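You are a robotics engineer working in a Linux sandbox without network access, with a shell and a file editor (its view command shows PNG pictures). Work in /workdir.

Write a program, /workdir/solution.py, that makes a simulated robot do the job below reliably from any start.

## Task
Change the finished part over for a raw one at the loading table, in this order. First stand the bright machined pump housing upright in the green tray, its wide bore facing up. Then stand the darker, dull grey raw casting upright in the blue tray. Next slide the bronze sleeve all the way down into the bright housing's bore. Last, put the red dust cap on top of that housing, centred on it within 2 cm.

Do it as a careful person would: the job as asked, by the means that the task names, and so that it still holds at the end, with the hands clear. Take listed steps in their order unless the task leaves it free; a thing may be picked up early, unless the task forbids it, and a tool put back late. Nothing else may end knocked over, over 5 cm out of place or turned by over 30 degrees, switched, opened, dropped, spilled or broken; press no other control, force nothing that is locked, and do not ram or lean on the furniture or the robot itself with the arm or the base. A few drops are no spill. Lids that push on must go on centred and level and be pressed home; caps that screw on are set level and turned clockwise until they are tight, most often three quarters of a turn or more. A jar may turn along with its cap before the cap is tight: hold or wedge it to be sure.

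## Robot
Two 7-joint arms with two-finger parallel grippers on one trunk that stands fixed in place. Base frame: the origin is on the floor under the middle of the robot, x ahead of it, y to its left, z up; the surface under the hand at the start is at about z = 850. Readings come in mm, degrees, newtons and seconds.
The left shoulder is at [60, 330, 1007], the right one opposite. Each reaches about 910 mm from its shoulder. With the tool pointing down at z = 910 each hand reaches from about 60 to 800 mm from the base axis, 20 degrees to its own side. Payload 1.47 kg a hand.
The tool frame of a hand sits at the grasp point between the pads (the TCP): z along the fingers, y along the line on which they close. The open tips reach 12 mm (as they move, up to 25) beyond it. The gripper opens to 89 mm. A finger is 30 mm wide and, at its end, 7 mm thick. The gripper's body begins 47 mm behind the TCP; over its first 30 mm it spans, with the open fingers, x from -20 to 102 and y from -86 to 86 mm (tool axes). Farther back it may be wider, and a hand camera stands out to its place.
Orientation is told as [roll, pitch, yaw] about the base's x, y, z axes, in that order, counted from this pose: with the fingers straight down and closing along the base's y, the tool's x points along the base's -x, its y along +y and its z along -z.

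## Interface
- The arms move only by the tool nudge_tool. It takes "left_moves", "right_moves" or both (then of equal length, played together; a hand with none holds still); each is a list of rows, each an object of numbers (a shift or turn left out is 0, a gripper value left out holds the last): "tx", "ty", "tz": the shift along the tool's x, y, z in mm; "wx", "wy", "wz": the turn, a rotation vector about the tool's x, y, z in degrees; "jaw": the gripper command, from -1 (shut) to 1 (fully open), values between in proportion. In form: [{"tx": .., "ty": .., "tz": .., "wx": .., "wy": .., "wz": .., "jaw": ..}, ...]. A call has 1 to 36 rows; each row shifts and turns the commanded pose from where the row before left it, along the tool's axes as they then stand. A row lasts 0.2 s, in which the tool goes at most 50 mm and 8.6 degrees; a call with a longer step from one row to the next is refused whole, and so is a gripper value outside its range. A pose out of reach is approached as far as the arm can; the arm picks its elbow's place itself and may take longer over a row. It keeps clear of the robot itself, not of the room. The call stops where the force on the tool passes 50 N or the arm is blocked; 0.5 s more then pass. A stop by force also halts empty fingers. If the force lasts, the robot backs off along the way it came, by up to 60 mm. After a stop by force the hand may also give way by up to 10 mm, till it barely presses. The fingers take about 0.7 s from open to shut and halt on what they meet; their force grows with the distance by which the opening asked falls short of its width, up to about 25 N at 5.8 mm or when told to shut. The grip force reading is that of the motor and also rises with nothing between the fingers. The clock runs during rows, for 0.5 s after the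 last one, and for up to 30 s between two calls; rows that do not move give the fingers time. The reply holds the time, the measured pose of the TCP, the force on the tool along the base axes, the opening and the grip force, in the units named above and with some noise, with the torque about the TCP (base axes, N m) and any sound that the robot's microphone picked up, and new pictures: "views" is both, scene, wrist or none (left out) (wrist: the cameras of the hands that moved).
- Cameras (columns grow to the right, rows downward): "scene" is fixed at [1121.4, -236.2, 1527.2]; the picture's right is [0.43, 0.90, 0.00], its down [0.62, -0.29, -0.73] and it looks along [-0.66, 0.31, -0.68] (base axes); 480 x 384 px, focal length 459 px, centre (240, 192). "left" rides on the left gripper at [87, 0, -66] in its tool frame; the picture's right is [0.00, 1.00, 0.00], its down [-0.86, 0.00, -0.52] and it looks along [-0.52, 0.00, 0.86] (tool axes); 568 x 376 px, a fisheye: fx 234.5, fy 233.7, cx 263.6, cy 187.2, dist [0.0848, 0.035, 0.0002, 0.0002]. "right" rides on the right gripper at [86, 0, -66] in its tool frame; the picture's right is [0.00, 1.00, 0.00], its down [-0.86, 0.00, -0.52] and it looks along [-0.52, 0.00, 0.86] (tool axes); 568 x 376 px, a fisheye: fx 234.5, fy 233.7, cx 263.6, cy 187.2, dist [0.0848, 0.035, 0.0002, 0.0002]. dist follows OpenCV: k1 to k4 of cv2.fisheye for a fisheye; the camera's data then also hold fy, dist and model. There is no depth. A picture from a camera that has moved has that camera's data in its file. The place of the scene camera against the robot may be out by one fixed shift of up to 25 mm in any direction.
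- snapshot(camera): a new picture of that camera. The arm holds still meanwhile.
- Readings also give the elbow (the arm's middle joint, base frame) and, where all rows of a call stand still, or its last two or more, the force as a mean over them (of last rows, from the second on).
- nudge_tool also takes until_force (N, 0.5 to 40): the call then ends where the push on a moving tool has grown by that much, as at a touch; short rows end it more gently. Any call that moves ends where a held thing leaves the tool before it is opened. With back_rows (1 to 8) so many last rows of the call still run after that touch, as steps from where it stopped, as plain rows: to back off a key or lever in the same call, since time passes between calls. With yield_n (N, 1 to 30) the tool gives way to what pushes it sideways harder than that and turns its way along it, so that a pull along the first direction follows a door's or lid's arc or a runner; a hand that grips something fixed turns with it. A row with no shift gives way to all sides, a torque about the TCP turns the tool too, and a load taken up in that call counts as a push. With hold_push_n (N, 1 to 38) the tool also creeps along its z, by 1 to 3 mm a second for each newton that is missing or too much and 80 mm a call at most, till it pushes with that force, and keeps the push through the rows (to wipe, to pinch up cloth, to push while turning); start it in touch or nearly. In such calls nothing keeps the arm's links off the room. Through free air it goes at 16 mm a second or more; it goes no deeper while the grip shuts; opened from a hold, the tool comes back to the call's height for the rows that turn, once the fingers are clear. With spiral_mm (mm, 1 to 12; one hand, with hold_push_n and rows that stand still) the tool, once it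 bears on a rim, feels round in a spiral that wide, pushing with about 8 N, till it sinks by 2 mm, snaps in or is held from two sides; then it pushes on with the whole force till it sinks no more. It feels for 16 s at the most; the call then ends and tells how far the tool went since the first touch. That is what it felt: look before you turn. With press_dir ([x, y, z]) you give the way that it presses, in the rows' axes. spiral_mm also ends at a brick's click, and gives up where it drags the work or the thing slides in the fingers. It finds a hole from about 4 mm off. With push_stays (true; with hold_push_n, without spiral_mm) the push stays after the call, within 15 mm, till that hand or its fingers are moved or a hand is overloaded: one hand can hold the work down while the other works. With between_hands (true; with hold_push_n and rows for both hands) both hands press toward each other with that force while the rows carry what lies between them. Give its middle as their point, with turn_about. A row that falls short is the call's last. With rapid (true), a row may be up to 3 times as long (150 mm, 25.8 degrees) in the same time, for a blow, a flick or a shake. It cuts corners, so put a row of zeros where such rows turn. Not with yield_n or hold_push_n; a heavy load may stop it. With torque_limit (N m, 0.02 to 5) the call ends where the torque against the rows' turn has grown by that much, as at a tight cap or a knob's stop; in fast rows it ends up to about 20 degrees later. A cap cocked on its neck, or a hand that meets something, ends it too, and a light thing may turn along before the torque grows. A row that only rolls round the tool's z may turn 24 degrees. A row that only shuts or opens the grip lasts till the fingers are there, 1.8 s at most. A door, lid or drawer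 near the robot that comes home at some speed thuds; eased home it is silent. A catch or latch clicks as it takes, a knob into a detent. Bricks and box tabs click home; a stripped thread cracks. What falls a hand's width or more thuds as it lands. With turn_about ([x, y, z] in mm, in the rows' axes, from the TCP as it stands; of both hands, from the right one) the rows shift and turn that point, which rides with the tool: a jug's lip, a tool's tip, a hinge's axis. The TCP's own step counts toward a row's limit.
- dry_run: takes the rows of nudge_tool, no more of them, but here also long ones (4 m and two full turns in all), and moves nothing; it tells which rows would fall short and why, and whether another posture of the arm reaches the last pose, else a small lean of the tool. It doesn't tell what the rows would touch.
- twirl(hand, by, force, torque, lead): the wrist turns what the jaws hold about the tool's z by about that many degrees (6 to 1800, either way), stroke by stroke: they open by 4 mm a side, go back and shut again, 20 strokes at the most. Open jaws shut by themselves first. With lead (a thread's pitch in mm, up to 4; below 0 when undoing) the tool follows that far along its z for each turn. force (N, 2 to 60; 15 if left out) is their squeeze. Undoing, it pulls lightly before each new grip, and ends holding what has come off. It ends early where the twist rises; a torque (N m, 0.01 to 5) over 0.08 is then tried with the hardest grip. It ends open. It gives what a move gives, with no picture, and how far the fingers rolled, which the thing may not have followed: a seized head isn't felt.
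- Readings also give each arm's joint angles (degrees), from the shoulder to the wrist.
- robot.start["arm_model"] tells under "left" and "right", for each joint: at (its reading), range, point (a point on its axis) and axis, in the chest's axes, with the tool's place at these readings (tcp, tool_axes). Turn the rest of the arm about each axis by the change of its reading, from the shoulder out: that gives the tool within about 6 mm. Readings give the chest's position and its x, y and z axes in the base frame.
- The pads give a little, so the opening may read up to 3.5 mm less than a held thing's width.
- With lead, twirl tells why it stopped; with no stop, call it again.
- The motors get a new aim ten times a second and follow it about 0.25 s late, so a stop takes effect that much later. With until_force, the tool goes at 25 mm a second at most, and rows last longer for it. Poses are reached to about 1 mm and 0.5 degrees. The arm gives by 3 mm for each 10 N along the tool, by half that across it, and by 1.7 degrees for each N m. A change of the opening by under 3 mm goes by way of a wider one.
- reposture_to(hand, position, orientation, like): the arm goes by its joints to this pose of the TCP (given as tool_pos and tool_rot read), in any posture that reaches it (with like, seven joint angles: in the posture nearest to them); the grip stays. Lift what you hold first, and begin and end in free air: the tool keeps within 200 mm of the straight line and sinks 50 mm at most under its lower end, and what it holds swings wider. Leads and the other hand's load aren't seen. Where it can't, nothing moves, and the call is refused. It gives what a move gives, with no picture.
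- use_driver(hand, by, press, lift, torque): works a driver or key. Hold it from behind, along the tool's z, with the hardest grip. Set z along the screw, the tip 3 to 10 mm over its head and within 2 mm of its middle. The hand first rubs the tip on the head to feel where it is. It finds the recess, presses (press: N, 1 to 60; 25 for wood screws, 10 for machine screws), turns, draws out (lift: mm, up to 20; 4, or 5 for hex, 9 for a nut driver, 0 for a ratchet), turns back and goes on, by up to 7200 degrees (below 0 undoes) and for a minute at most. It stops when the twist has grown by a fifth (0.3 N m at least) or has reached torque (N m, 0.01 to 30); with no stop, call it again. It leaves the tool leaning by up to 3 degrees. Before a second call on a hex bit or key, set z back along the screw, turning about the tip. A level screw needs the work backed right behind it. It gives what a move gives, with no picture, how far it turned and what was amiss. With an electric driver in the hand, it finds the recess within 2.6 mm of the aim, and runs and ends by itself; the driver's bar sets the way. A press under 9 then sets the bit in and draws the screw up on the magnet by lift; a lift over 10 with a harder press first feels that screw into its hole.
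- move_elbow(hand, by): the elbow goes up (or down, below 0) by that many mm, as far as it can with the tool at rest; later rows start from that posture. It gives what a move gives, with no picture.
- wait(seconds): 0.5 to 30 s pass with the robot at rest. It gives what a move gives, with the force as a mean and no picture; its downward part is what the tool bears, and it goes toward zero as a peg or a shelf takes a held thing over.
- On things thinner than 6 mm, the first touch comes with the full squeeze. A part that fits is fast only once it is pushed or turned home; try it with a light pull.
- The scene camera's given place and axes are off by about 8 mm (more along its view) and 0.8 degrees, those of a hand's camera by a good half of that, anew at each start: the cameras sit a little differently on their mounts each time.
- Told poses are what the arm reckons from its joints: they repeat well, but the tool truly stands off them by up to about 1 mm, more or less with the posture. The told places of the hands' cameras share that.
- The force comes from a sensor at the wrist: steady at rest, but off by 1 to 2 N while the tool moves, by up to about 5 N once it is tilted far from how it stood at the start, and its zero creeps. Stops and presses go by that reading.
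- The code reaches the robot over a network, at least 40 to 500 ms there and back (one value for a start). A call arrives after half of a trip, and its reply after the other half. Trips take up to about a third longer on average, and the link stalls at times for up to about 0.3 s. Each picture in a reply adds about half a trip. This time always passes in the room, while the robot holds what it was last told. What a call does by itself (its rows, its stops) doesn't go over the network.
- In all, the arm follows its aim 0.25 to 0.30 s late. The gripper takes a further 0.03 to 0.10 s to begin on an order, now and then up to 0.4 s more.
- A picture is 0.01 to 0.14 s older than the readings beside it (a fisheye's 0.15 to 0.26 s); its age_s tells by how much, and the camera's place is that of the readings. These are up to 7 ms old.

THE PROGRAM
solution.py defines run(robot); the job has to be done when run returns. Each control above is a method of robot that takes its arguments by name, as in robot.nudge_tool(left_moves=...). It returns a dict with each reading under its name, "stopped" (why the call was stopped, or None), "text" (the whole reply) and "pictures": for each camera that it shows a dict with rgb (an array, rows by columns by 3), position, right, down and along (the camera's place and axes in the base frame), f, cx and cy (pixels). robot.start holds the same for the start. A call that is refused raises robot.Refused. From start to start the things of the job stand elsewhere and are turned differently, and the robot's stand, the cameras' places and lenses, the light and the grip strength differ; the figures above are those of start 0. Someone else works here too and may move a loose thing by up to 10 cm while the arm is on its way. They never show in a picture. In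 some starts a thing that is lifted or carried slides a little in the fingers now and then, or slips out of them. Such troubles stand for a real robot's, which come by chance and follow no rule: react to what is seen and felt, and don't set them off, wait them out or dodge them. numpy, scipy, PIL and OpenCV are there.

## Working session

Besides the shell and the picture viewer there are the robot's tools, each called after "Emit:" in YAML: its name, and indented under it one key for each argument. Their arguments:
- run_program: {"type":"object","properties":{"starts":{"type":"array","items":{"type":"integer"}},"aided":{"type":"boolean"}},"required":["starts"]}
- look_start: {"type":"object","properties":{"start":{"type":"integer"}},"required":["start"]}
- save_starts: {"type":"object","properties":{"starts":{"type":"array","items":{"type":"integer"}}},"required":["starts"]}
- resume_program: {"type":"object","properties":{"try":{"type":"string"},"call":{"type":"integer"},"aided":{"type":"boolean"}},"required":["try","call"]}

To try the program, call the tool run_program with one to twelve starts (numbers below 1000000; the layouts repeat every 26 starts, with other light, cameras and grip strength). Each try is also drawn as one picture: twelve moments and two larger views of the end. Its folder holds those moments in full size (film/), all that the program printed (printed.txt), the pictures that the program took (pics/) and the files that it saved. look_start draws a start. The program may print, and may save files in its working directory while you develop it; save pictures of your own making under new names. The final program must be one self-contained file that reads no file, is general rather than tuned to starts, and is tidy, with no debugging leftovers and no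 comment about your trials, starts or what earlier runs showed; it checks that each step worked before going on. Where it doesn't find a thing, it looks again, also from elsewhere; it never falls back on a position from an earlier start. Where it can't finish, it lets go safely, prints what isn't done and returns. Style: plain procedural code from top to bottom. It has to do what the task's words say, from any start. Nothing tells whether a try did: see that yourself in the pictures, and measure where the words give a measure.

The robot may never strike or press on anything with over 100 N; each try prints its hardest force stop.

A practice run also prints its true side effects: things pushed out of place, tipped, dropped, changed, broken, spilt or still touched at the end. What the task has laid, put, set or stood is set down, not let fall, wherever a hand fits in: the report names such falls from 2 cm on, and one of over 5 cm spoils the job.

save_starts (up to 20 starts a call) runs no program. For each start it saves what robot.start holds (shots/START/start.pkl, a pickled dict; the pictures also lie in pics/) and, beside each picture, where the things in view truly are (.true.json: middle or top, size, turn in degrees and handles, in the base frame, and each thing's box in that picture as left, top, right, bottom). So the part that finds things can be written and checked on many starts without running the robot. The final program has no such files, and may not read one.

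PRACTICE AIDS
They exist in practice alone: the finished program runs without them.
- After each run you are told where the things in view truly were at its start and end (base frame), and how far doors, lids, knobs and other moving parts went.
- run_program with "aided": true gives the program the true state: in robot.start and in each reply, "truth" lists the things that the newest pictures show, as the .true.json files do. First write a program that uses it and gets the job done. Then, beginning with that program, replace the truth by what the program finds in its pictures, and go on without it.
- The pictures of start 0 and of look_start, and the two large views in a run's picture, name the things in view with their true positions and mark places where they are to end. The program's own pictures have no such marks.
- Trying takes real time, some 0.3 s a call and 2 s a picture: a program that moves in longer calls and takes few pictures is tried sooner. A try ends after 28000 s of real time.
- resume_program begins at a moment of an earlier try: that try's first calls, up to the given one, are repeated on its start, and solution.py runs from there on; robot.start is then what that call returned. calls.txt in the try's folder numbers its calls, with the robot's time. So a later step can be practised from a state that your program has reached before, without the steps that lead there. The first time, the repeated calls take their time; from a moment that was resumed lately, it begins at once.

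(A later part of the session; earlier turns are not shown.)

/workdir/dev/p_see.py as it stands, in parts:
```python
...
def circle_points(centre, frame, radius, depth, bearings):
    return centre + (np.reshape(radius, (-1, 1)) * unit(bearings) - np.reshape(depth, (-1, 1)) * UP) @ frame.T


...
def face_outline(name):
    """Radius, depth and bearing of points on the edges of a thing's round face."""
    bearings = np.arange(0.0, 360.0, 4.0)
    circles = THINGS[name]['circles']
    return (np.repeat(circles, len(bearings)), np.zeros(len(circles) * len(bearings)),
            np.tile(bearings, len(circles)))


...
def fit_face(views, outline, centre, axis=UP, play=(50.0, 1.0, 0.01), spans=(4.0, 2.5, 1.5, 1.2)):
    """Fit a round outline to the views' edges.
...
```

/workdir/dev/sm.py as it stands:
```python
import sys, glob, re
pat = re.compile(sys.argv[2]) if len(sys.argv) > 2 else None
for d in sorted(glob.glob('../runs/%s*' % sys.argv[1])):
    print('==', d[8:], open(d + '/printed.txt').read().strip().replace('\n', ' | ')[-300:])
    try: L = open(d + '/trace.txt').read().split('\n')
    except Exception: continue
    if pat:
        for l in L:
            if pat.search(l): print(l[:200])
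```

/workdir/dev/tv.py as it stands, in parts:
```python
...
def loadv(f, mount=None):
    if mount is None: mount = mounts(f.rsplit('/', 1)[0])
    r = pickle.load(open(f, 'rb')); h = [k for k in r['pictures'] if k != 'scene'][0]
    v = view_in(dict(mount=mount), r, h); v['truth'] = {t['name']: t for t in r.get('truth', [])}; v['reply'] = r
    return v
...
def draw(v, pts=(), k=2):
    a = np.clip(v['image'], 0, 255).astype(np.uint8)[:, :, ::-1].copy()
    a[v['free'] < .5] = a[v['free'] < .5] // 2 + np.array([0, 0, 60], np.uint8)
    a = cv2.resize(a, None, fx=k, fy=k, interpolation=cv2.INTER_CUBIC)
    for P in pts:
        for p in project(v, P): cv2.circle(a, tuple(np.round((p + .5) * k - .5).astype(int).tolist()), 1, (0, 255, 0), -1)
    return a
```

```bash
cd /workdir/dev && awk '/plan sleeve/{f=1} f' ../runs/020_start11/trace.txt | sed -E 's/ el[0-9]+ J\[[^]]*\]//' | cut -c1-200 | head -60; python sm.py 0 'straight|# slid|pressed home|on housing sleeve' | grep -A40 -E "== 0(16|18|19|20)" | cut -c1-110 | head -150
```

```text
   # plan sleeve left cost 1 [ 362.  -116.9  893.3] [ 0. -0.  0.] [677.5 241.9 996. ] [ 0. -0.  0.]
74 t178 park<travel<pick_up<bring_to_housi r [ 293.3 -563.6 1120.7] [-44.9   0.3  -0. ] F[-0.2, 0.0, 0.1] M[0.0, -0.01, -0.01] op88.8/0 
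75 t183 travel<pick_up<bring_to_housing<fi l [ 364.1 -117.3  929.3] [0.1 0.3 0.1] F[-0.5, 0.0, -0.2] M[0.02, -0.07, 0.0] op88.3/0 
76 t184 look<pick_up<bring_to_housing<fit_ l [ 364.1 -116.8  929. ] [0.1 0.3 0.1] F[-0.6, -0.3, -0.4] M[0.06, -0.07, 0.01] op88.3/0 
   # notice sleeve score 0.85 share 0.78 [ 360.1 -117.4  903.2] [32.4 37.2]
77 t187 pick_up<bring_to_housing<fit_sleev l [ 360.3 -117.6  892.2] [ 0.1 -0.4 -0.1] F[-0.4, -0.4, -0.2] M[0.08, -0.05, 0.01] op88.3/0 
78 t188 set_jaw<pick_up<bring_to_housing<f l [ 360.5 -117.3  893.1] [ 0.1 -0.3 -0.2] F[-0.5, -0.7, 0.0] M[-0.03, -0.09, -0.02] op73.9/28 
79 t190 rise<pick_up<bring_to_housing<fit_ l [ 360.2 -118.   907.1] [ 0.1 -0.3 -0.2] F[-0.5, -0.3, -5.2] M[0.05, -0.06, 0.01] op73.9/27 
80 t191 look<still_held<pick_up<bring_to_h l [ 360.5 -117.8  907.7] [ 0.1 -0.3 -0.2] F[-0.3, -0.3, -5.0] M[0.07, -0.04, 0.0] op73.9/28 
      TRUE bronze sleeve ([362.0, -118.0, 892.0], -11.0, 0)
   # held sleeve [7.9 4.1 3.  1.7 0.4 0.  0.2] moved [-0.7 -0.3 -1.6] tilt [ 0.3 -0. ] at [ 359.6 -118.   917.9]
81 t197 carry<bring_to_housing<fit_sleeve l [ 607.2  242.4 1007.6] [ 0.1  0.2 -0. ] F[-0.7, -0.3, -5.4] M[0.06, -0.08, 0.01] op73.9/28 
82 t198 look<still_held<carry<bring_to_hou l [ 606.9  242.  1007.5] [ 0.1  0.2 -0. ] F[-0.5, 0.1, -5.2] M[-0.01, -0.07, 0.01] op73.9/28 
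      TRUE bronze sleeve ([608.0, 242.0, 991.0], -11.0, 1)
   # held sleeve [8.1 8.3 3.4 1.3 0.4 0.  0.2] moved [-0.3 -0.2 -1.5] tilt [-0.7 -0.3] at [ 606.3  241.8 1017.8]
   # notice housing score 0.65 share 0.82 [677.5 242.  941.6] [37.2 47.4]
83 t200 lower<measure_on_face<fit_sleeve l [ 682.   242.  1007.2] [ 0.1 -0.   0.1] F[-0.6, -0.1, -5.3] M[0.02, -0.08, 0.01] op73.9/28 
84 t203 lower<measure_on_face<fit_sleeve l [682.5 241.9 985.2] [ 0.1 -0.   0. ] F[-0.5, -0.1, -4.7] M[-0.01, -0.07, 0.01] op73.9/27 stopped in row 11 (left hand): the force on the tool changed by as m
85 t204 bear_down<measure_on_face<fit_slee l [682.2 242.4 985. ] [ 0.1  0.2 -0.1] F[0.3, 0.0, -1.6] M[-0.14, -0.15, 0.04] op73.9/27 
      TRUE bronze sleeve ([684.0, 243.0, 969.0], -10.0, 0)
   # on face H [677.1 242.  942. ] [47.4] 1.00 S [ 0.4  0.2 43. ] [36.9] 0.86 expected [-0.2  0.  42.2]
86 t206 rise<start_in_bore<fit_sleeve l [682.  242.4 991.5] [ 0.1 -0.   0.1] F[-0.3, 0.1, -5.0] M[0.0, -0.03, 0.01] op73.9/28 
87 t208 start_in_bore<fit_sleeve l [676.7 245.9 994.8] [-0.2 -0.  -9.9] F[-0.2, 0.1, -5.4] M[0.02, -0.01, 0.02] op73.9/28 
88 t209 start_in_bore<fit_sleeve l [676.8 245.9 994.7] [-0.2 -0.  -9.8] F[-0.4, 0.2, -5.6] M[-0.01, -0.05, 0.02] op73.9/27 
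89 t211 start_in_bore<fit_sleeve l [677.6 247.3 985.3] [ -0.2  -0.3 -10.2] F[-0.3, 0.2, -5.7] M[-0.02, -0.03, 0.01] op73.9/28 
   # dip [ 0.6 -2.5  1. ]
90 t214 bear_down<start_in_bore<fit_sleeve l [676.6 249.1 983.1] [ -0.2  -0.4 -10.3] F[-2.5, -1.6, -2.6] M[-0.01, -0.04, 0.02] op73.9/28 
   # wall [-0.4 -0.8 -1.2] F [-2.1 -1.8  3. ]
91 t217 bear_down<start_in_bore<fit_sleeve l [677.2 242.8 980.9] [-0.  -0.4 -0.4] F[-0.6, 0.2, -5.4] M[-0.02, -0.07, 0.02] op73.9/28 
92 t218 bear_down<start_in_bore<fit_sleeve l [676.7 242.8 979.6] [-0.1 -0.1 -0.4] F[-3.8, 0.2, 1.0] M[0.09, 0.05, 0.03] op73.9/28 
   # straight [-0.1  0.3 -5.4] F [-3.4  0.   6.6]
93 t220 bear_down<slide_down<fit_sleeve l [677.2 242.7 978.3] [-0.1  0.1 -0.3] F[-4.9, 0.2, 4.5] M[0.15, 0.05, 0.01] op73.9/28 
   # slid 0.0 [ 0.6  0.3 -6.7] F [-4.9  0.2  4.5]
94 t223 bear_down<slide_down<fit_sleeve l [679.2 242.5 977.5] [-0.1  0.1 -0.3] F[-5.3, 0.6, 5.1] M[0.11, 0.05, 0.02] op73.9/28 
   # slid 2.2 [ 2.6  0.1 -7.5] F [-5.3  0.6  5.1]
95 t225 bear_down<slide_down<fit_sleeve l [678.2 242.2 977.2] [-0.2  0.7 -0.3] F[4.0, -0.2, 4.7] M[0.13, -0.12, -0.05] op73.9/28 
   # slid -4.4 [ 2.  -0.2 -7.8] F [ 4.  -0.2  4.7]
96 t227 bear_down<slide_down<fit_sleeve l [678.5 242.2 977.1] [-0.1  0.4 -0.3] F[-1.1, 0.6, 4.3] M[0.17, -0.05, -0.03] op73.9/28 
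   # slid 2.2 [ 2.1 -0.2 -7.9] F [-1.1  0.6  4.3]
97 t228 slide_down<fit_sleeve l [678.4 242.2 976.9] [-0.1  0.4 -0.3] F[2.5, 0.1, 0.4] M[0.11, -0.2, -0.02] op73.9/28 
98 t230 set_jaw<let_go<slide_down<fit_slee l [678.4 242.2 977. ] [-0.1  0.4 -0.3] F[-0.4, -0.3, 0.1] M[0.06, -0.04, 0.02] op88.3/0 
99 t231 rise<let_go<slide_down<fit_sleeve l [ 677.1  242.2 1025.9] [-0.1 -0.  -0.1] F[-0.7, 0.0, -0.1] M[0.02, -0.09, 0.01] op88.3/0 
100 t233 travel<look_at<locate<press_home<f l [ 632.5  248.3 1029.6] [-7.8 25.1 -0.3] F[0.0, 0.5, 0.4] M[-0.04, 0.04, -0.02] op88.3/0 
101 t234 look<look_at<locate<press_home<fit l [ 632.8  248.5 1029.8] [-7.8 25.  -0.3] F[0.1, 0.1, 0.7] M[0.01, 0.06, 0.0] op88.3/0 
      TRUE machined pump housing ([678.0, 240.0, 898.0], -62.0, 0)
      TRUE bronze sleeve ([680.0, 243.0, 961.0], -11.0, 1)
102 t238 park<travel<look_at<search<locate< l [ 294.9  563.6 1119.7] [44.8  0.1  0.2] F[-0.5, -0.3, -0.1] M[0.06, -0.08, 0.0] op88.3/0 
103 t241 travel<look_at<search<locate<press r [ 512.1 -134.1 1176.8] [23.3 20.1  0. ] F[-0.3, -0.2, 0.2] M[0.02, -0.02, -0.02] op88.8/0 
104 t242 look<look_at<search<locate<press_h r [ 512.2 -134.  1176.3] [23.2 20.1 -0. ] F[-0.3, -0.1, 0.2] M[0.01, -0.03, -0.01] op88.8/0 
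   # notice housing score 0.62 share 0.37 [556.9 -73.1 941.1] [37.1 47.4]
   # notice housing score 0.57 share 0.25 [426.8 170.  937.4] [37.  47.5]
105 t246 park<travel<look_at<search<locate< r [ 294.8 -564.5 1120.1] [-44.6  -0.1   0.1] F[-0.3, 0.0, 0.4] M[-0.01, -0.03, 0.0] op88.8/0 
106 t250 travel<look_at<search<locate<press l [ 511.7  133.7 1177.4] [-23.5  20.   -0.1] F[-0.1, 0.4, 0.4] M[-0.04, 0.02, -0.04] op88.3/0 
107 t251 look<look_at<search<locate<press_h l [ 511.9  133.7 1176.5] [-23.4  20.   -0.1] F[0.0, 0.4, 0.2] M[-0.03, 0.01, -0.02] op88.3/0 
   # notice housing score 0.63 share 0.33 [557.1 -74.4 941.2] [37.1 47.4]
108 t254 park<travel<look_at<search<locate< l [ 292.1  564.1 1120.2] [45.2  0.3 -0.3] F[-0.8, -0.2, 0.3] M[0.04, -0.1, 0.02] op88.3/0 
109 t259 travel<look_at<search<locate<press r [ 427.5 -309.  1176.2] [64.2 19.9  0.1] F[-0.4, -0.3, 0.1] M[0.05, -0.05, -0.03] op88.8/0 
110 t260 look<look_at<search<locate<press_h r [ 427.4 -309.  1176. ] [64.1 19.9  0.1] F[-0.4, -0.3, 0.3] M[0.02, -0.05, -0.03] op88.8/0 
111 t265 park<travel<look_at<search<locate< r [ 294.2 -564.3 1119.7] [-44.6   0.2   0.4] F[-0.4, 0.0, 0.1] M[0.0, -0.02, -0.01] op88.8/0 
112 t269 travel<look_at<search<locate<press l [ 426.   308.2 1175. ] [-64.5  19.9  -0.5] F[-0.2, 0.3, -0.5] M[-0.04, -0.03, 0.0] op88.3/0 
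== 016_start0 done True
   # straight [-0.8 -0.3 -4.4] F [-0.3  0.2  4. ]
   # slid [678.5 171.5 919.3] F [-0.3 -0.9 -3.9]
   # slid [678.7 171.4 915.7] F [-3.7  0.2  4.9]
   # slid [678.8 171.4 915.7] F [-3.5  0.3  4.8]
   # on housing sleeve (array([0.1, 0.3, 0.3]), array([0.4, 0.4]), 0.8944444444444445)
   # pressed home 1.1
   # on housing sleeve (array([0. , 0.6, 0.2]), array([0.3, 0.5]), 0.9222222222222223)
== 017_start0 
== 018_start1 done True
   # straight [ -0.   -0.1 -11.6] F [ 0.2  0.5 -0.1]
   # slid [629.1  55.5 915.9] F [ 0.5 -0.9 -3.1]
   # slid [629.1  55.4 915.8] F [-2.2  0.6  5. ]
   # on housing sleeve (array([0.2, 0.2, 1. ]), array([0.4, 0.6]), 0.8777777777777778)
   # pressed home 2.3
   # on housing sleeve (array([0.5, 0.1, 0.9]), array([0.3, 0.5]), 0.8444444444444444)
== 018_start2 done True
   # straight [-0.4  0.2 -3.7] F [0.2 0.4 6.1]
   # slid [610.8   6.7 921.9] F [ 1.5 -1.4 -5.9]
   # slid [610.9   6.5 915.1] F [-3.2  2.5  5.2]
   # slid [611.    6.5 915.1] F [-2.9  2.3  5.1]
   # on housing sleeve (array([ 0.1, -0. ,  0.4]), array([0.3, 0.3]), 0.8888888888888888)
   # pressed home 1.0
   # on housing sleeve (array([0.1, 0.3, 0.5]), array([0.3, 0.4]), 0.8777777777777778)
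== 018_start3 done False
   # straight [-0.8  0.  -2.4] F [-0.2  0.6  7.3]
   # slid [589.2  40.  939.3] F [-1.   0.7  5. ]
   # on housing sleeve None
   # pressed home -3.8
   # on housing sleeve (array([-15.4,  28.2,  22.2]), array([ 0.2, -0.2]), 0.2388888888888889)
== 018_start4 The housing did not get there: stopped in row 8 (right hand): the held thing left the tool; the 
   # straight [ -1.   -0.1 -14.9] F [-0.5 -0.1  0.6]
   # slid [674.5  41.1 916.3] F [-3.5  1.1  4.9]
   # slid [674.6  41.  916.3] F [-3.7  1.4  5.8]
   # on housing sleeve (array([-2.2,  1.9,  1.4]), array([-0.1,  0.5]), 0.9277777777777778)
   # pressed home 2.3
   # on housing sleeve (array([-1. ,  0.5,  1.2]), array([-0. ,  0.4]), 0.8833333333333333)
== 018_start5 done True
   # straight [  0.2   0.3 -16.1] F [-0.2 -0.4  0.1]
   # slid [678.5 244.3 916.3] F [-4.2  0.2  5.1]
   # slid [678.5 244.3 916.3] F [-4.1  0.2  5.1]
   # on housing sleeve (array([-0.2,  0.6,  1.7]), array([-0. ,  0.3]), 0.9555555555555556)
   # pressed home 1.8
   # on housing sleeve (array([-0.2,  0.6,  1.4]), array([0. , 0.3]), 0.95)
== 018_start6 done True
   # straight [-0.3  0.  -4.4] F [-0.1 -0.5  5.8]
   # slid [603.7  38.8 924. ] F [ 1.8 -0.7 -5.6]
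   # slid [603.6  38.7 916.9] F [-2.1  1.4  4.8]
   # slid [603.7  38.7 916.9] F [-2.   1.5  4.7]
   # on housing sleeve (array([-0.9,  0.7,  1.1]), array([-0.1,  0.7]), 0.9166666666666666)
   # pressed home 2.2
   # on housing sleeve (array([-0.6,  0.7,  1.3]), array([-0. ,  0.6]), 0.9)
== 018_start7 The cap did not get there: stopped in row 24 (left hand): the held thing left the tool; the comm
   # straight [  0.1   0.2 -14.1] F [-0.2  0.5  0.9]
   # slid [628.4 114.6 916.1] F [-2.   0.8  5.4]
   # slid [628.5 114.5 916.1] F [-2.1  0.9  5. ]
   # on housing sleeve (array([-0.3, -0.3,  1.2]), array([0.3, 0.6]), 0.8944444444444445)
   # pressed home 1.7
   # on housing sleeve (array([-0.1,  0.4,  1.2]), array([0.2, 0.6]), 0.8777777777777778)
== 018_start9 done True
   # straight [ 0.   0.2 -4.4] F [0.5 0.2 5.3]
   # slid [678.2  85.7 917.8] F [ 0.1 -0.5 -4.8]
   # slid [678.6  85.4 916.4] F [-3.4  1.4  5. ]
   # slid [678.7  85.3 916.4] F [-3.2  1.3  5. ]
   # on housing sleeve (array([0.7, 0. , 1. ]), array([0.5, 0.6]), 0.8944444444444445)
   # pressed home 2.2
   # on housing sleeve (array([0.6, 0.2, 0.8]), array([0.3, 0.8]), 0.9)
== 019_start3 
== 020_start10 done True
   # straight [-1.1 -0.  -2.6] F [-3.8  1.6  5.3]
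   # slid 0.0 [  0.   -0.1 -21.5] F [ 1.3 -1.2 -5.5]
   # slid 0.0 [  0.3  -0.2 -27.8] F [-3.  -1.2  4.6]
   # on housing sleeve (array([-0.2,  0.2,  1.2]), array([0.2, 0.5]), 0.95)
   # pressed home 2.4
== 020_start11 done False
   # straight [-0.1  0.3 -5.4] F [-3.4  0.   6.6]
   # slid 0.0 [ 0.6  0.3 -6.7] F [-4.9  0.2  4.5]
   # slid 2.2 [ 2.6  0.1 -7.5] F [-5.3  0.6  5.1]
   # slid -4.4 [ 2.  -0.2 -7.8] F [ 4.  -0.2  4.7]
   # slid 2.2 [ 2.1 -0.2 -7.9] F [-1.1  0.6  4.3]
== 020_start12 done True
   # straight [ 0.1  0.4 -9.1] F [ 1.8 -0.1  0.6]
   # slid 0.0 [  0.3  -0.4 -25.5] F [-0.2 -0.1  3.5]
   # on housing sleeve (array([0.2, 0.3, 1.6]), array([0.1, 0.6]), 0.9388888888888889)
   # pressed home 2.0
== 020_start13 done True
   # straight [  0.4   0.3 -17.7] F [-0.3  0.2  0.3]
   # slid 0.0 [  0.8   0.1 -26. ] F [-3.  -0.9  4.8]
   # on housing sleeve (array([0.2, 0.4, 2.5]), array([ 0.2, -0.4]), 0.9222222222222223)
   # pressed home 1.8
== 020_start14 The casting did not get there: stopped in row 10 (left hand): the held thing left the tool; the
   # straight [  0.3   0.  -17.1] F [-0.2  0.3  0.5]
   # slid 0.0 [  0.4  -0.6 -25.7] F [-4.2  1.1  5.1]
   # on housing sleeve (array([0.2, 0.1, 0.8]), array([0.1, 0.6]), 0.9388888888888889)
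   # pressed home 2.0
== 020_start15 done True
   # straight [ -0.1   0.3 -10.3] F [ 0.2 -0.2  0.7]
   # slid 0.0 [  0.2   0.2 -27.8] F [ 0.6  3.  -2.4]
   # on housing sleeve (array([-0.1,  0. ,  1.7]), array([0.1, 0.5]), 0.9)
   # pressed home 2.2
== 020_start16 done True
   # straight [ -0.    0.2 -11.7] F [-1.  -0.2 -0.6]
   # slid 0.0 [  0.1  -0.1 -27.4] F [-3.7 -0.2  4.7]
   # on housing sleeve (array([0. , 0.3, 0.5]), array([0.4, 0.5]), 0.8833333333333333)
   # pressed home 0.2
== 020_start17 done True
   # straight [  0.1   0.3 -10.9] F [3.1 1.  2. ]
   # slid 0.0 [  0.2   0.3 -26. ] F [0.8 1.3 4.2]
   # on housing sleeve (array([0.3, 0.2, 0.8]), array([-0.1,  0.5]), 0.9611111111111111)
   # pressed home 1.5
== 020_start18 done True
   # straight [ 0.1 -0.5 -0.3] F [-1.   1.1  7.2]
   # straight [ 0.6  0.1 -6.3] F [-1.1  0.3  5.1]
   # slid 0.0 [  0.3   0.2 -25.9] F [-3.7 -1.1  5. ]
   # on housing sleeve (array([ 0.2, -0.1,  0.1]), array([0.2, 0.4]), 0.8944444444444445)
   # pressed home 2.2
== 020_start19 The housing did not get there: stopped in row 9 (left hand): the held thing left the tool; the 
   # straight [  0.1  -0.1 -17.9] F [0.4 0.1 0.4]
   # slid 0.0 [  0.4  -0.1 -27.1] F [-3.2  1.1  5.1]
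   # on housing sleeve (array([0.1, 0.2, 0.9]), array([0.2, 0.7]), 0.9166666666666666)
   # pressed home 1.3
== 020_start20 done True
   # straight [ -0.5   0.5 -16.9] F [-1.4  0.8  0.9]
   # slid 0.0 [ -0.2   0.5 -26. ] F [-3.3  2.1  5.4]
   # on housing sleeve (array([0.2, 0.4, 1.8]), array([0.3, 0.6]), 0.9333333333333333)
   # pressed home 3.3
== 020_start3 done True
   # straight [ -0.1   0.1 -14. ] F [ 0.1 -0.1  0.8]
   # slid 0.0 [  0.1   0.  -25.3] F [-3.2  1.2  5.7]
   # on housing sleeve (array([ 0.8, -0.1,  0.6]), array([0.2, 0.4]), 0.8833333333333333)
   # pressed home 2.1
```

```bash
cd /workdir/dev && awk '/plan cap/{f=1} f' ../runs/020_start19/trace.txt | sed -E 's/ el[0-9]+ J\[[^]]*\]//' | cut -c1-150 | sed -n 8,22p
```

```text
148 t328 travel<look_at<locate<bring_to_hou l [371.7 128.5 984.4] [-32.5  25.    0.1] F[-0.2, -0.1, -0.7] M[-0.01, -0.06, 0.02] op88.7/0 
149 t329 look<look_at<locate<bring_to_housi l [371.9 128.6 984.5] [-32.5  25.    0.1] F[-0.1, 0.2, -0.6] M[-0.03, -0.04, 0.0] op88.7/0 
   # notice cap score 0.97 share 1.00 [388.   42.5 863.7] [44.]
150 t330 travel<look_at<locate<bring_to_hou l [355.   71.4 985.4] [-41.2  24.9   0.2] F[0.4, 0.2, -0.7] M[-0.06, 0.01, -0.02] op88.7/0 
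151 t331 look<look_at<locate<bring_to_housi l [354.8  71.1 985.4] [-41.7  25.    0.1] F[0.1, 0.1, -0.7] M[-0.04, -0.03, 0.0] op88.7/0 
   # notice cap score 0.98 share 1.00 [388.2  42.5 863.5] [44.]
   # plan cap left cost 13 [385.4  44.5 893.2] [-36.   8.   0.] [661.9  88.9 955.7] [-36.   8.   0.]
152 t333 travel<pick_up<bring_to_housing<fi l [385.6  44.4 919.2] [-35.9   7.9   0. ] F[0.1, 0.2, -0.6] M[-0.02, 0.0, 0.0] op49.7/0 
153 t334 look<pick_up<bring_to_housing<fit_ l [385.6  44.6 919.2] [-35.9   8.    0.1] F[0.0, 0.0, -0.4] M[0.01, -0.01, 0.01] op49.7/0 
   # notice cap score 0.73 share 0.98 [388.5  42.1 864.1] [44.]
154 t336 pick_up<bring_to_housing<fit_cap l [385.8  44.2 892.7] [-35.9   8.   -0. ] F[0.2, -0.3, -0.5] M[0.04, 0.02, 0.0] op49.7/0 
155 t337 set_jaw<pick_up<bring_to_housing<f l [385.4  43.9 892.7] [-35.9   8.1  -0.3] F[-0.2, -0.2, -0.3] M[0.03, -0.03, 0.01] op5.9/24 
156 t339 rise<pick_up<bring_to_housing<fit_ l [386.2  44.  907.9] [-35.9   8.1  -0.2] F[0.1, -0.1, -0.8] M[0.02, -0.01, 0.0] op5.9/24 
157 t340 look<still_held<pick_up<bring_to_h l [386.1  44.1 907.7] [-35.9   8.1  -0.3] F[0.1, -0.2, -0.9] M[0.03, 0.0, 0.0] op5.9/23 
      TRUE dust cap ([388.0, 42.0, 881.0], -36.0, 0)
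```

```bash
cd /workdir/dev && cat > /tmp/a.py <<'E'
exec(open('/workdir/dev/tv.py').read())
d='/workdir/runs/020_start19'
v=loadv(d+'/v159.pkl')
print(v['reply']['tag'])
c=np.array([661.9,88.9,942.])
f=fit_face([v],face_outline('housing'),c); g=fit_face([v],face_outline('casting'),f['centre'])
print(f,g)
cv2.imwrite('/tmp/a.png',draw(v,[circle_points(f['centre'],np.eye(3),*face_outline('housing'))]))
E
python /tmp/a.py
```

```text
look<still_held<carry<bring_to_hou
{'centre': array([661.92,  88.87, 941.8 ]), 'axis': array([-0.,  0.,  1.]), 'radii': array([37.41, 47.24]), 'share': 0.7833333333333333} {'centre': array([662.05,  89.  , 940.26]), 'axis': array([0., 0., 1.]), 'radii': array([33.4 , 47.65]), 'share': 0.8}
```

View /tmp/a.png

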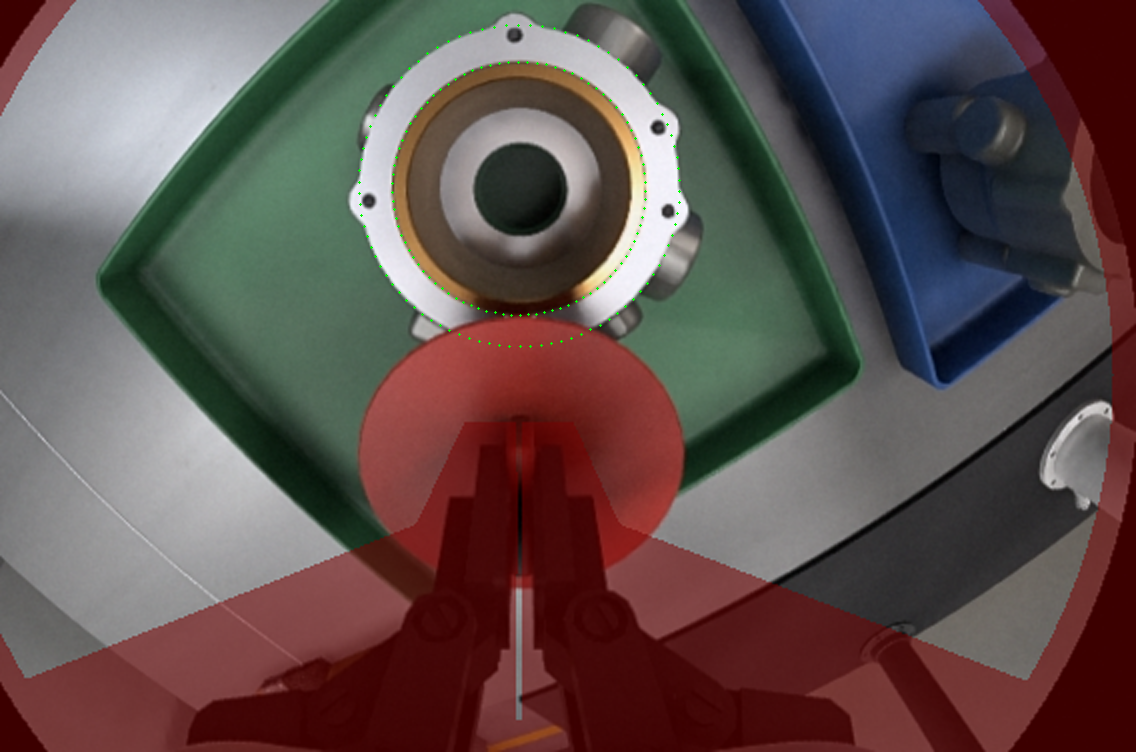

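```bash
cd /workdir/dev && for r in 018_start4 018_start7 020_start14 020_start19; do echo == $r; grep -B5 -A6 "held thing left" ../runs/$r/trace.txt | sed -E 's/ el[0-9]+ J\[[^]]*\]//' | grep -v "# notice" | cut -c1-190; grep -m2 "# tray" ../runs/$r/trace.txt; done; cat ../shots/0/pics/000_scene.true.json | head -c 1500
```

```text
== 018_start4
35 t90 set_jaw<pick_up r [ 685.8 -210.5  934.4] [51.1  0.1  0.1] F[-3.1, 0.5, -0.3] M[-0.03, -0.02, 0.05] op13.3/28 
36 t92 rise<pick_up r [ 686.8 -211.2  949.1] [51.1 -0.1 -0.3] F[0.1, 0.7, -9.4] M[-0.35, -0.32, -0.01] op13.3/28 
37 t93 look<still_held<pick_up r [ 686.9 -211.4  949. ] [51.1 -0.1 -0.3] F[-0.2, 0.2, -10.0] M[-0.28, -0.35, 0.0] op13.3/28 
      TRUE machined pump housing ([653.0, -187.0, 912.0], -92.0, 1)
   # held housing [8.5 8.4 1.  1.  0.5 1.  0.5] moved [ 1.7 -0.   0.3] tilt [-0.4  1. ] at [ 655.3 -184.8  956.9]
38 t95 carry r [ 675.1 -162.9  980.5] [24.4 -0.2  0.3] F[0.0, 1.5, -0.3] M[-0.15, 0.02, 0.0] op0.0/22 stopped in row 8 (right hand): the held thing left the tool; the commanded pose is now t
39 t97 set_jaw<let_go<carry r [ 675.9 -165.4  980.3] [24.3 -0.2  0.2] F[-0.4, -0.1, -0.2] M[0.02, -0.06, 0.0] op50.3/0 
40 t98 rise<let_go<carry r [ 675.6 -165.4  985.8] [24.3 -0.1  0.2] F[-0.4, -0.3, -0.6] M[0.03, -0.06, 0.0] op50.3/0 
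41 t102 park<travel<look_at<locate_tray r [ 293.2 -563.8 1120.9] [-44.7  -0.2   0.1] F[-0.1, 0.5, -0.2] M[-0.06, -0.02, 0.0] op50.3/0 
42 t106 travel<look_at<locate_tray l [ 658.9  133.9 1088.5] [-18.1  25.    0.3] F[-0.1, 0.0, -0.3] M[0.0, -0.02, 0.01] op88.7/0 
43 t107 look<look_at<locate_tray l [ 658.9  134.3 1088.6] [-18.1  25.    0.2] F[0.0, -0.2, 0.0] M[0.03, 0.0, 0.02] op88.7/0 
      TRUE machined pump housing ([657.0, -188.0, 898.0], -88.0, 0)
   # tray green (array([736.4, 109.2, 854. ]), -180.0)
   # tray green (array([736.5, 109.2, 854. ]), 0.0)
== 018_start7
114 t282 set_jaw<pick_up<bring_to_housing<f l [334.3 116.7 890.7] [-106.1   -0.     0.1] F[0.0, -0.3, 0.2] M[0.05, 0.02, 0.0] op6.0/24 
115 t284 rise<pick_up<bring_to_housing<fit_ l [335.3 116.9 906. ] [-106.1    0.1    0.1] F[0.1, -0.3, 0.1] M[0.05, 0.02, -0.01] op6.0/24 
116 t285 look<still_held<pick_up<bring_to_h l [335.2 117.  905.7] [-106.1   -0.     0.1] F[0.2, -0.2, 0.2] M[0.03, 0.03, 0.0] op6.0/24 
      TRUE dust cap ([335.0, 117.0, 881.0], 74.0, 0)
   # held cap [9.5 9.3 9.5 1.4 1.2 1.2 1.8] moved [-0.5  0.2  0.3] tilt [-0.3 -0.3] at [335.3 117.1 879.1]
117 t290 carry<bring_to_housing<fit_cap l [635.7 196.  994.4] [-106.2    0.3   -0.5] F[-0.4, -1.7, -0.2] M[0.2, -0.01, -0.01] op0.0/20 stopped in row 24 (left hand): the held thing left the 
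118 t292 set_jaw<let_go<carry<bring_to_hous l [635.5 197.3 995.7] [-106.     0.2   -0.4] F[0.2, -0.3, 0.1] M[0.05, 0.05, 0.0] op50.4/0 
119 t293 rise<let_go<carry<bring_to_housing l [ 635.1  197.2 1001.2] [-106.1    0.2   -0.4] F[0.2, -0.2, -0.1] M[0.03, 0.03, -0.01] op50.4/0 
120 t297 travel<look_at<locate<fit_cap l [ 586.3  131.4 1014.8] [-20.6  25.1  -0.2] F[-0.1, 0.1, 0.3] M[-0.02, 0.02, -0.02] op88.8/0 
121 t298 look<look_at<locate<fit_cap l [ 586.3  131.1 1015. ] [-20.7  25.2  -0.2] F[0.3, 0.0, -0.2] M[-0.01, 0.04, -0.01] op88.8/0 
      TRUE dust cap ([630.0, 218.0, 870.0], 74.0, 0)
   # tray green (array([580.5, 168.1, 854. ]), -179.9)
   # tray green (array([580.5, 168.1, 854. ]), 0.1)
== 020_start14
62 t159 set_jaw<pick_up l [534.9 295.8 934. ] [-39.    0.3   0.2] F[-0.9, -1.5, 0.0] M[-0.11, 0.03, 0.06] op16.7/28 
63 t161 rise<pick_up l [535.  297.1 948.3] [-39.    0.1   0.4] F[-0.2, 0.1, -11.0] M[0.29, -0.29, 0.01] op16.7/28 
64 t162 look<still_held<pick_up l [535.3 296.9 948.5] [-39.    0.1   0.1] F[-0.2, 0.1, -10.4] M[0.27, -0.31, 0.0] op16.7/28 
      TRUE raw casting ([509.0, 266.0, 912.0], -90.0, 1)
   # held casting [8.1 8.1 8.1 0.6 0.8 1.1 1. ] moved [ 0.2  0.8 -0.9] tilt [-0.5 -0.5] at [509.9 266.  955.7]
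65 t165 carry l [505.7 190.8 988. ] [-39.3   0.2  -0.1] F[-0.5, -1.6, -0.5] M[0.13, -0.07, 0.0] op0.0/21 stopped in row 10 (left hand): the held thing left the tool; the commanded pose is no
66 t166 set_jaw<let_go<carry l [506.5 193.5 988.1] [-39.    0.2   0. ] F[-0.3, 0.1, -0.2] M[-0.03, -0.05, 0.01] op49.6/0 
67 t167 rise<let_go<carry l [506.6 193.2 993.6] [-39.    0.2   0. ] F[-0.1, 0.1, -0.4] M[-0.03, -0.02, 0.01] op49.6/0 
68 t171 park<travel<look_at<locate_tray l [ 291.5  563.6 1119.1] [45.1  0.1  0.2] F[-0.3, -0.1, -0.2] M[-0.01, -0.04, 0.0] op49.6/0 
69 t174 travel<look_at<locate_tray r [ 462.  -170.4 1088.3] [21.7 25.   0.1] F[-0.4, -0.3, -0.1] M[0.04, -0.06, 0.0] op88.7/0 
70 t175 look<look_at<locate_tray r [ 462.  -170.6 1088.4] [21.7 25.1  0.2] F[-0.4, -0.1, -0.3] M[0.04, -0.07, 0.0] op88.7/0 
      TRUE raw casting ([534.0, 236.0, 898.0], -123.0, 0)
   # tray green (array([579.8, 194.1, 854. ]), -179.9)
   # tray green (array([580.1, 193.9, 854. ]), -179.8)
== 020_start19
34 t88 set_jaw<pick_up l [ 519.2 -125.1  934.1] [41.8 -0.   0.3] F[1.4, -1.0, 0.0] M[-0.08, -0.04, -0.02] op13.7/24 
35 t90 rise<pick_up l [ 518.6 -124.7  949. ] [41.8 -0.2  0.4] F[-0.1, -0.2, -9.4] M[0.29, 0.21, 0.0] op14.0/24 
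36 t90 look<still_held<pick_up l [ 518.8 -124.3  948.1] [41.8 -0.2  0.5] F[-0.2, 0.3, -10.1] M[0.25, 0.21, 0.01] op14.0/23 
      TRUE machined pump housing ([542.0, -156.0, 911.0], -91.0, 1)
   # held housing [8.7 8.7 8.1 1.2 1.4 1.4 1. ] moved [-0.8 -0.1 -1.8] tilt [ 0.9 -0.8] at [ 546.  -156.   954.5]
37 t93 carry l [559.  -55.4 989. ] [33.9  0.1  0. ] F[0.4, 1.1, -0.1] M[-0.1, 0.01, 0.01] op0.0/17 stopped in row 9 (left hand): the held thing left the tool; the commanded pose is now the m
38 t94 set_jaw<let_go<carry l [558.4 -56.3 988.4] [33.7 -0.1  0. ] F[-0.1, 0.3, -0.3] M[-0.04, -0.01, 0.01] op50.4/0 
39 t95 rise<let_go<carry l [557.7 -57.3 993.2] [33.7 -0.1  0. ] F[-0.2, 0.3, 0.0] M[-0.04, -0.02, 0.01] op50.4/0 
40 t98 travel<look_at<locate_tray l [ 552.4  165.5 1088.9] [-18.5  25.   -0. ] F[0.3, -0.1, -0.1] M[0.01, 0.04, 0.01] op88.7/0 
41 t99 look<look_at<locate_tray l [ 552.4  165.4 1088.5] [-18.4  24.9   0. ] F[-0.1, 0.1, -0.3] M[-0.03, -0.02, 0.01] op88.7/0 
      TRUE machined pump housing ([506.0, -151.0, 898.0], -99.0, 0)
   # tray green (array([629.9, 138.8, 854. ]), 0.2)
--
73 t172 set_jaw<pick_up l [584.6 240.2 933.7] [-38.9   0.1   0. ] F[-0.3, -1.1, -0.1] M[-0.09, -0.08, 0.04] op16.7/24 
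74 t174 rise<pick_up l [585.1 240.5 947.9] [-39.1  -0.2   0.2] F[-0.3, -0.1, -10.5] M[0.31, -0.31, 0.01] op16.7/24 
75 t175 look<still_held<pick_up l [585.2 240.7 947.6] [-39.1  -0.   -0.1] F[-0.1, 0.0, -10.0] M[0.31, -0.29, 0.01] op16.7/24 
      TRUE raw casting ([558.0, 209.0, 911.0], -91.0, 1)
   # held casting [7.9 7.9 7.9 0.8 0.7 0.8 0.5] moved [-0.4  0.4 -0.8] tilt [-0.5 -0.5] at [559.7 210.1 955.2]
76 t178 carry l [552.4 181.6 986.6] [-31.3  -0.   -0.1] F[-0.5, -1.2, -0.8] M[0.12, -0.06, 0.0] op0.0/20 stopped in row 8 (left hand): the held thing left the tool; the commanded pose is now
77 t179 set_jaw<let_go<carry l [553.  183.7 986.9] [-31.2  -0.    0. ] F[-0.5, -0.1, -0.3] M[0.02, -0.08, 0.0] op50.0/0 
78 t180 rise<let_go<carry l [552.9 183.7 992.1] [-31.1  -0.    0. ] F[-0.4, 0.1, -0.3] M[-0.01, -0.06, 0.0] op50.0/0 
79 t183 park<travel<look_at<locate_tray l [ 293.2  563.5 1121.3] [45. -0.  0.] F[-0.4, -0.1, -0.4] M[0.02, -0.06, 0.0] op50.0/0 
80 t186 travel<look_at<locate_tray r [ 508.  -214.8 1088. ] [14.5 25.  -0.2] F[-0.1, 0.1, 0.1] M[-0.02, -0.01, -0.02] op88.7/0 
81 t187 look<look_at<locate_tray r [ 507.9 -215.3 1088.1] [14.4 25.  -0.1] F[0.1, 0.2, 0.2] M[-0.03, 0.02, -0.02] op88.7/0 
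      TRUE raw casting ([560.0, 210.0, 898.0], -91.0, 0)
   # tray green (array([629.4, 138.8, 854. ]), -179.8)
   # tray green (array([629.9, 138.8, 854. ]), 0.2)
{"time_s": 0.0, "things": [{"name": "machined pump housing", "centre": [544.0, -71.0, 898.0], "size": [127.0, 127.0, 88.0], "yaw": -90.0, "tilt": 0, "foot_top_z": [854.0, 942.0], "box": [149, 186, 216, 260]}, {"name": "green parts tray", "top": [630.0, 225.0, 854.0], "size": [284.0, 270.0], "yaw": -90.0}, {"name": "raw casting", "centre": [557.0, 294.0, 898.0], "size": [127.0, 127.0, 88.0], "yaw": -90.0, "tilt": 0, "foot_top_z": [854.0, 942.0], "box": [320, 141, 378, 206]}, {"name": "blue parts tray", "top": [587.0, -110.0, 854.0], "size": [284.0, 270.0], "yaw": -90.0}, {"name": "bronze sleeve", "centre": [381.0, -125.0, 877.0], "size": [74.0, 74.0, 54.0], "yaw": 87.0, "tilt": 0, "foot_top_z": [850.0, 904.0], "box": [115, 164, 154, 206]}, {"name": "No 1 housing's bore", "top": [547.0, -70.0, 888.0], "size": [74.0, 74.0], "yaw": -96.0}, {"name": "dust cap", "centre": [376.0, 195.0, 866.0], "size": [88.0, 88.0, 32.0], "yaw": -178.0, "tilt": 0, "foot_top_z": [850.0, 882.0], "box": [249, 138, 286, 164]}, {"name": "sponge", "centre": [430.0, 400.0, 866.0], "corners": [[460.0, 355.0, 854.0], [460.0, 445.0, 855.0], [400.0, 445.0, 879.0], [400.0, 356.0, 879.0]], "top_z": 882.0, "box": [330, 123, 377, 147]}, {"name": "parts tray", "centre": [587.0, -110.0, 867.0], "size": [300.0, 285.0, 35.0], "yaw": -90.0, "tilt": 0, "foot_top_z": [850.0, 885.0], "box": [76, 180, 280, 353]}, {"name": "parts tray", "centre": [630.0, 225.0, 867.0], "size": [300.0, 285.0, 35.0], "yaw": -90.0, "tilt": 0,
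```

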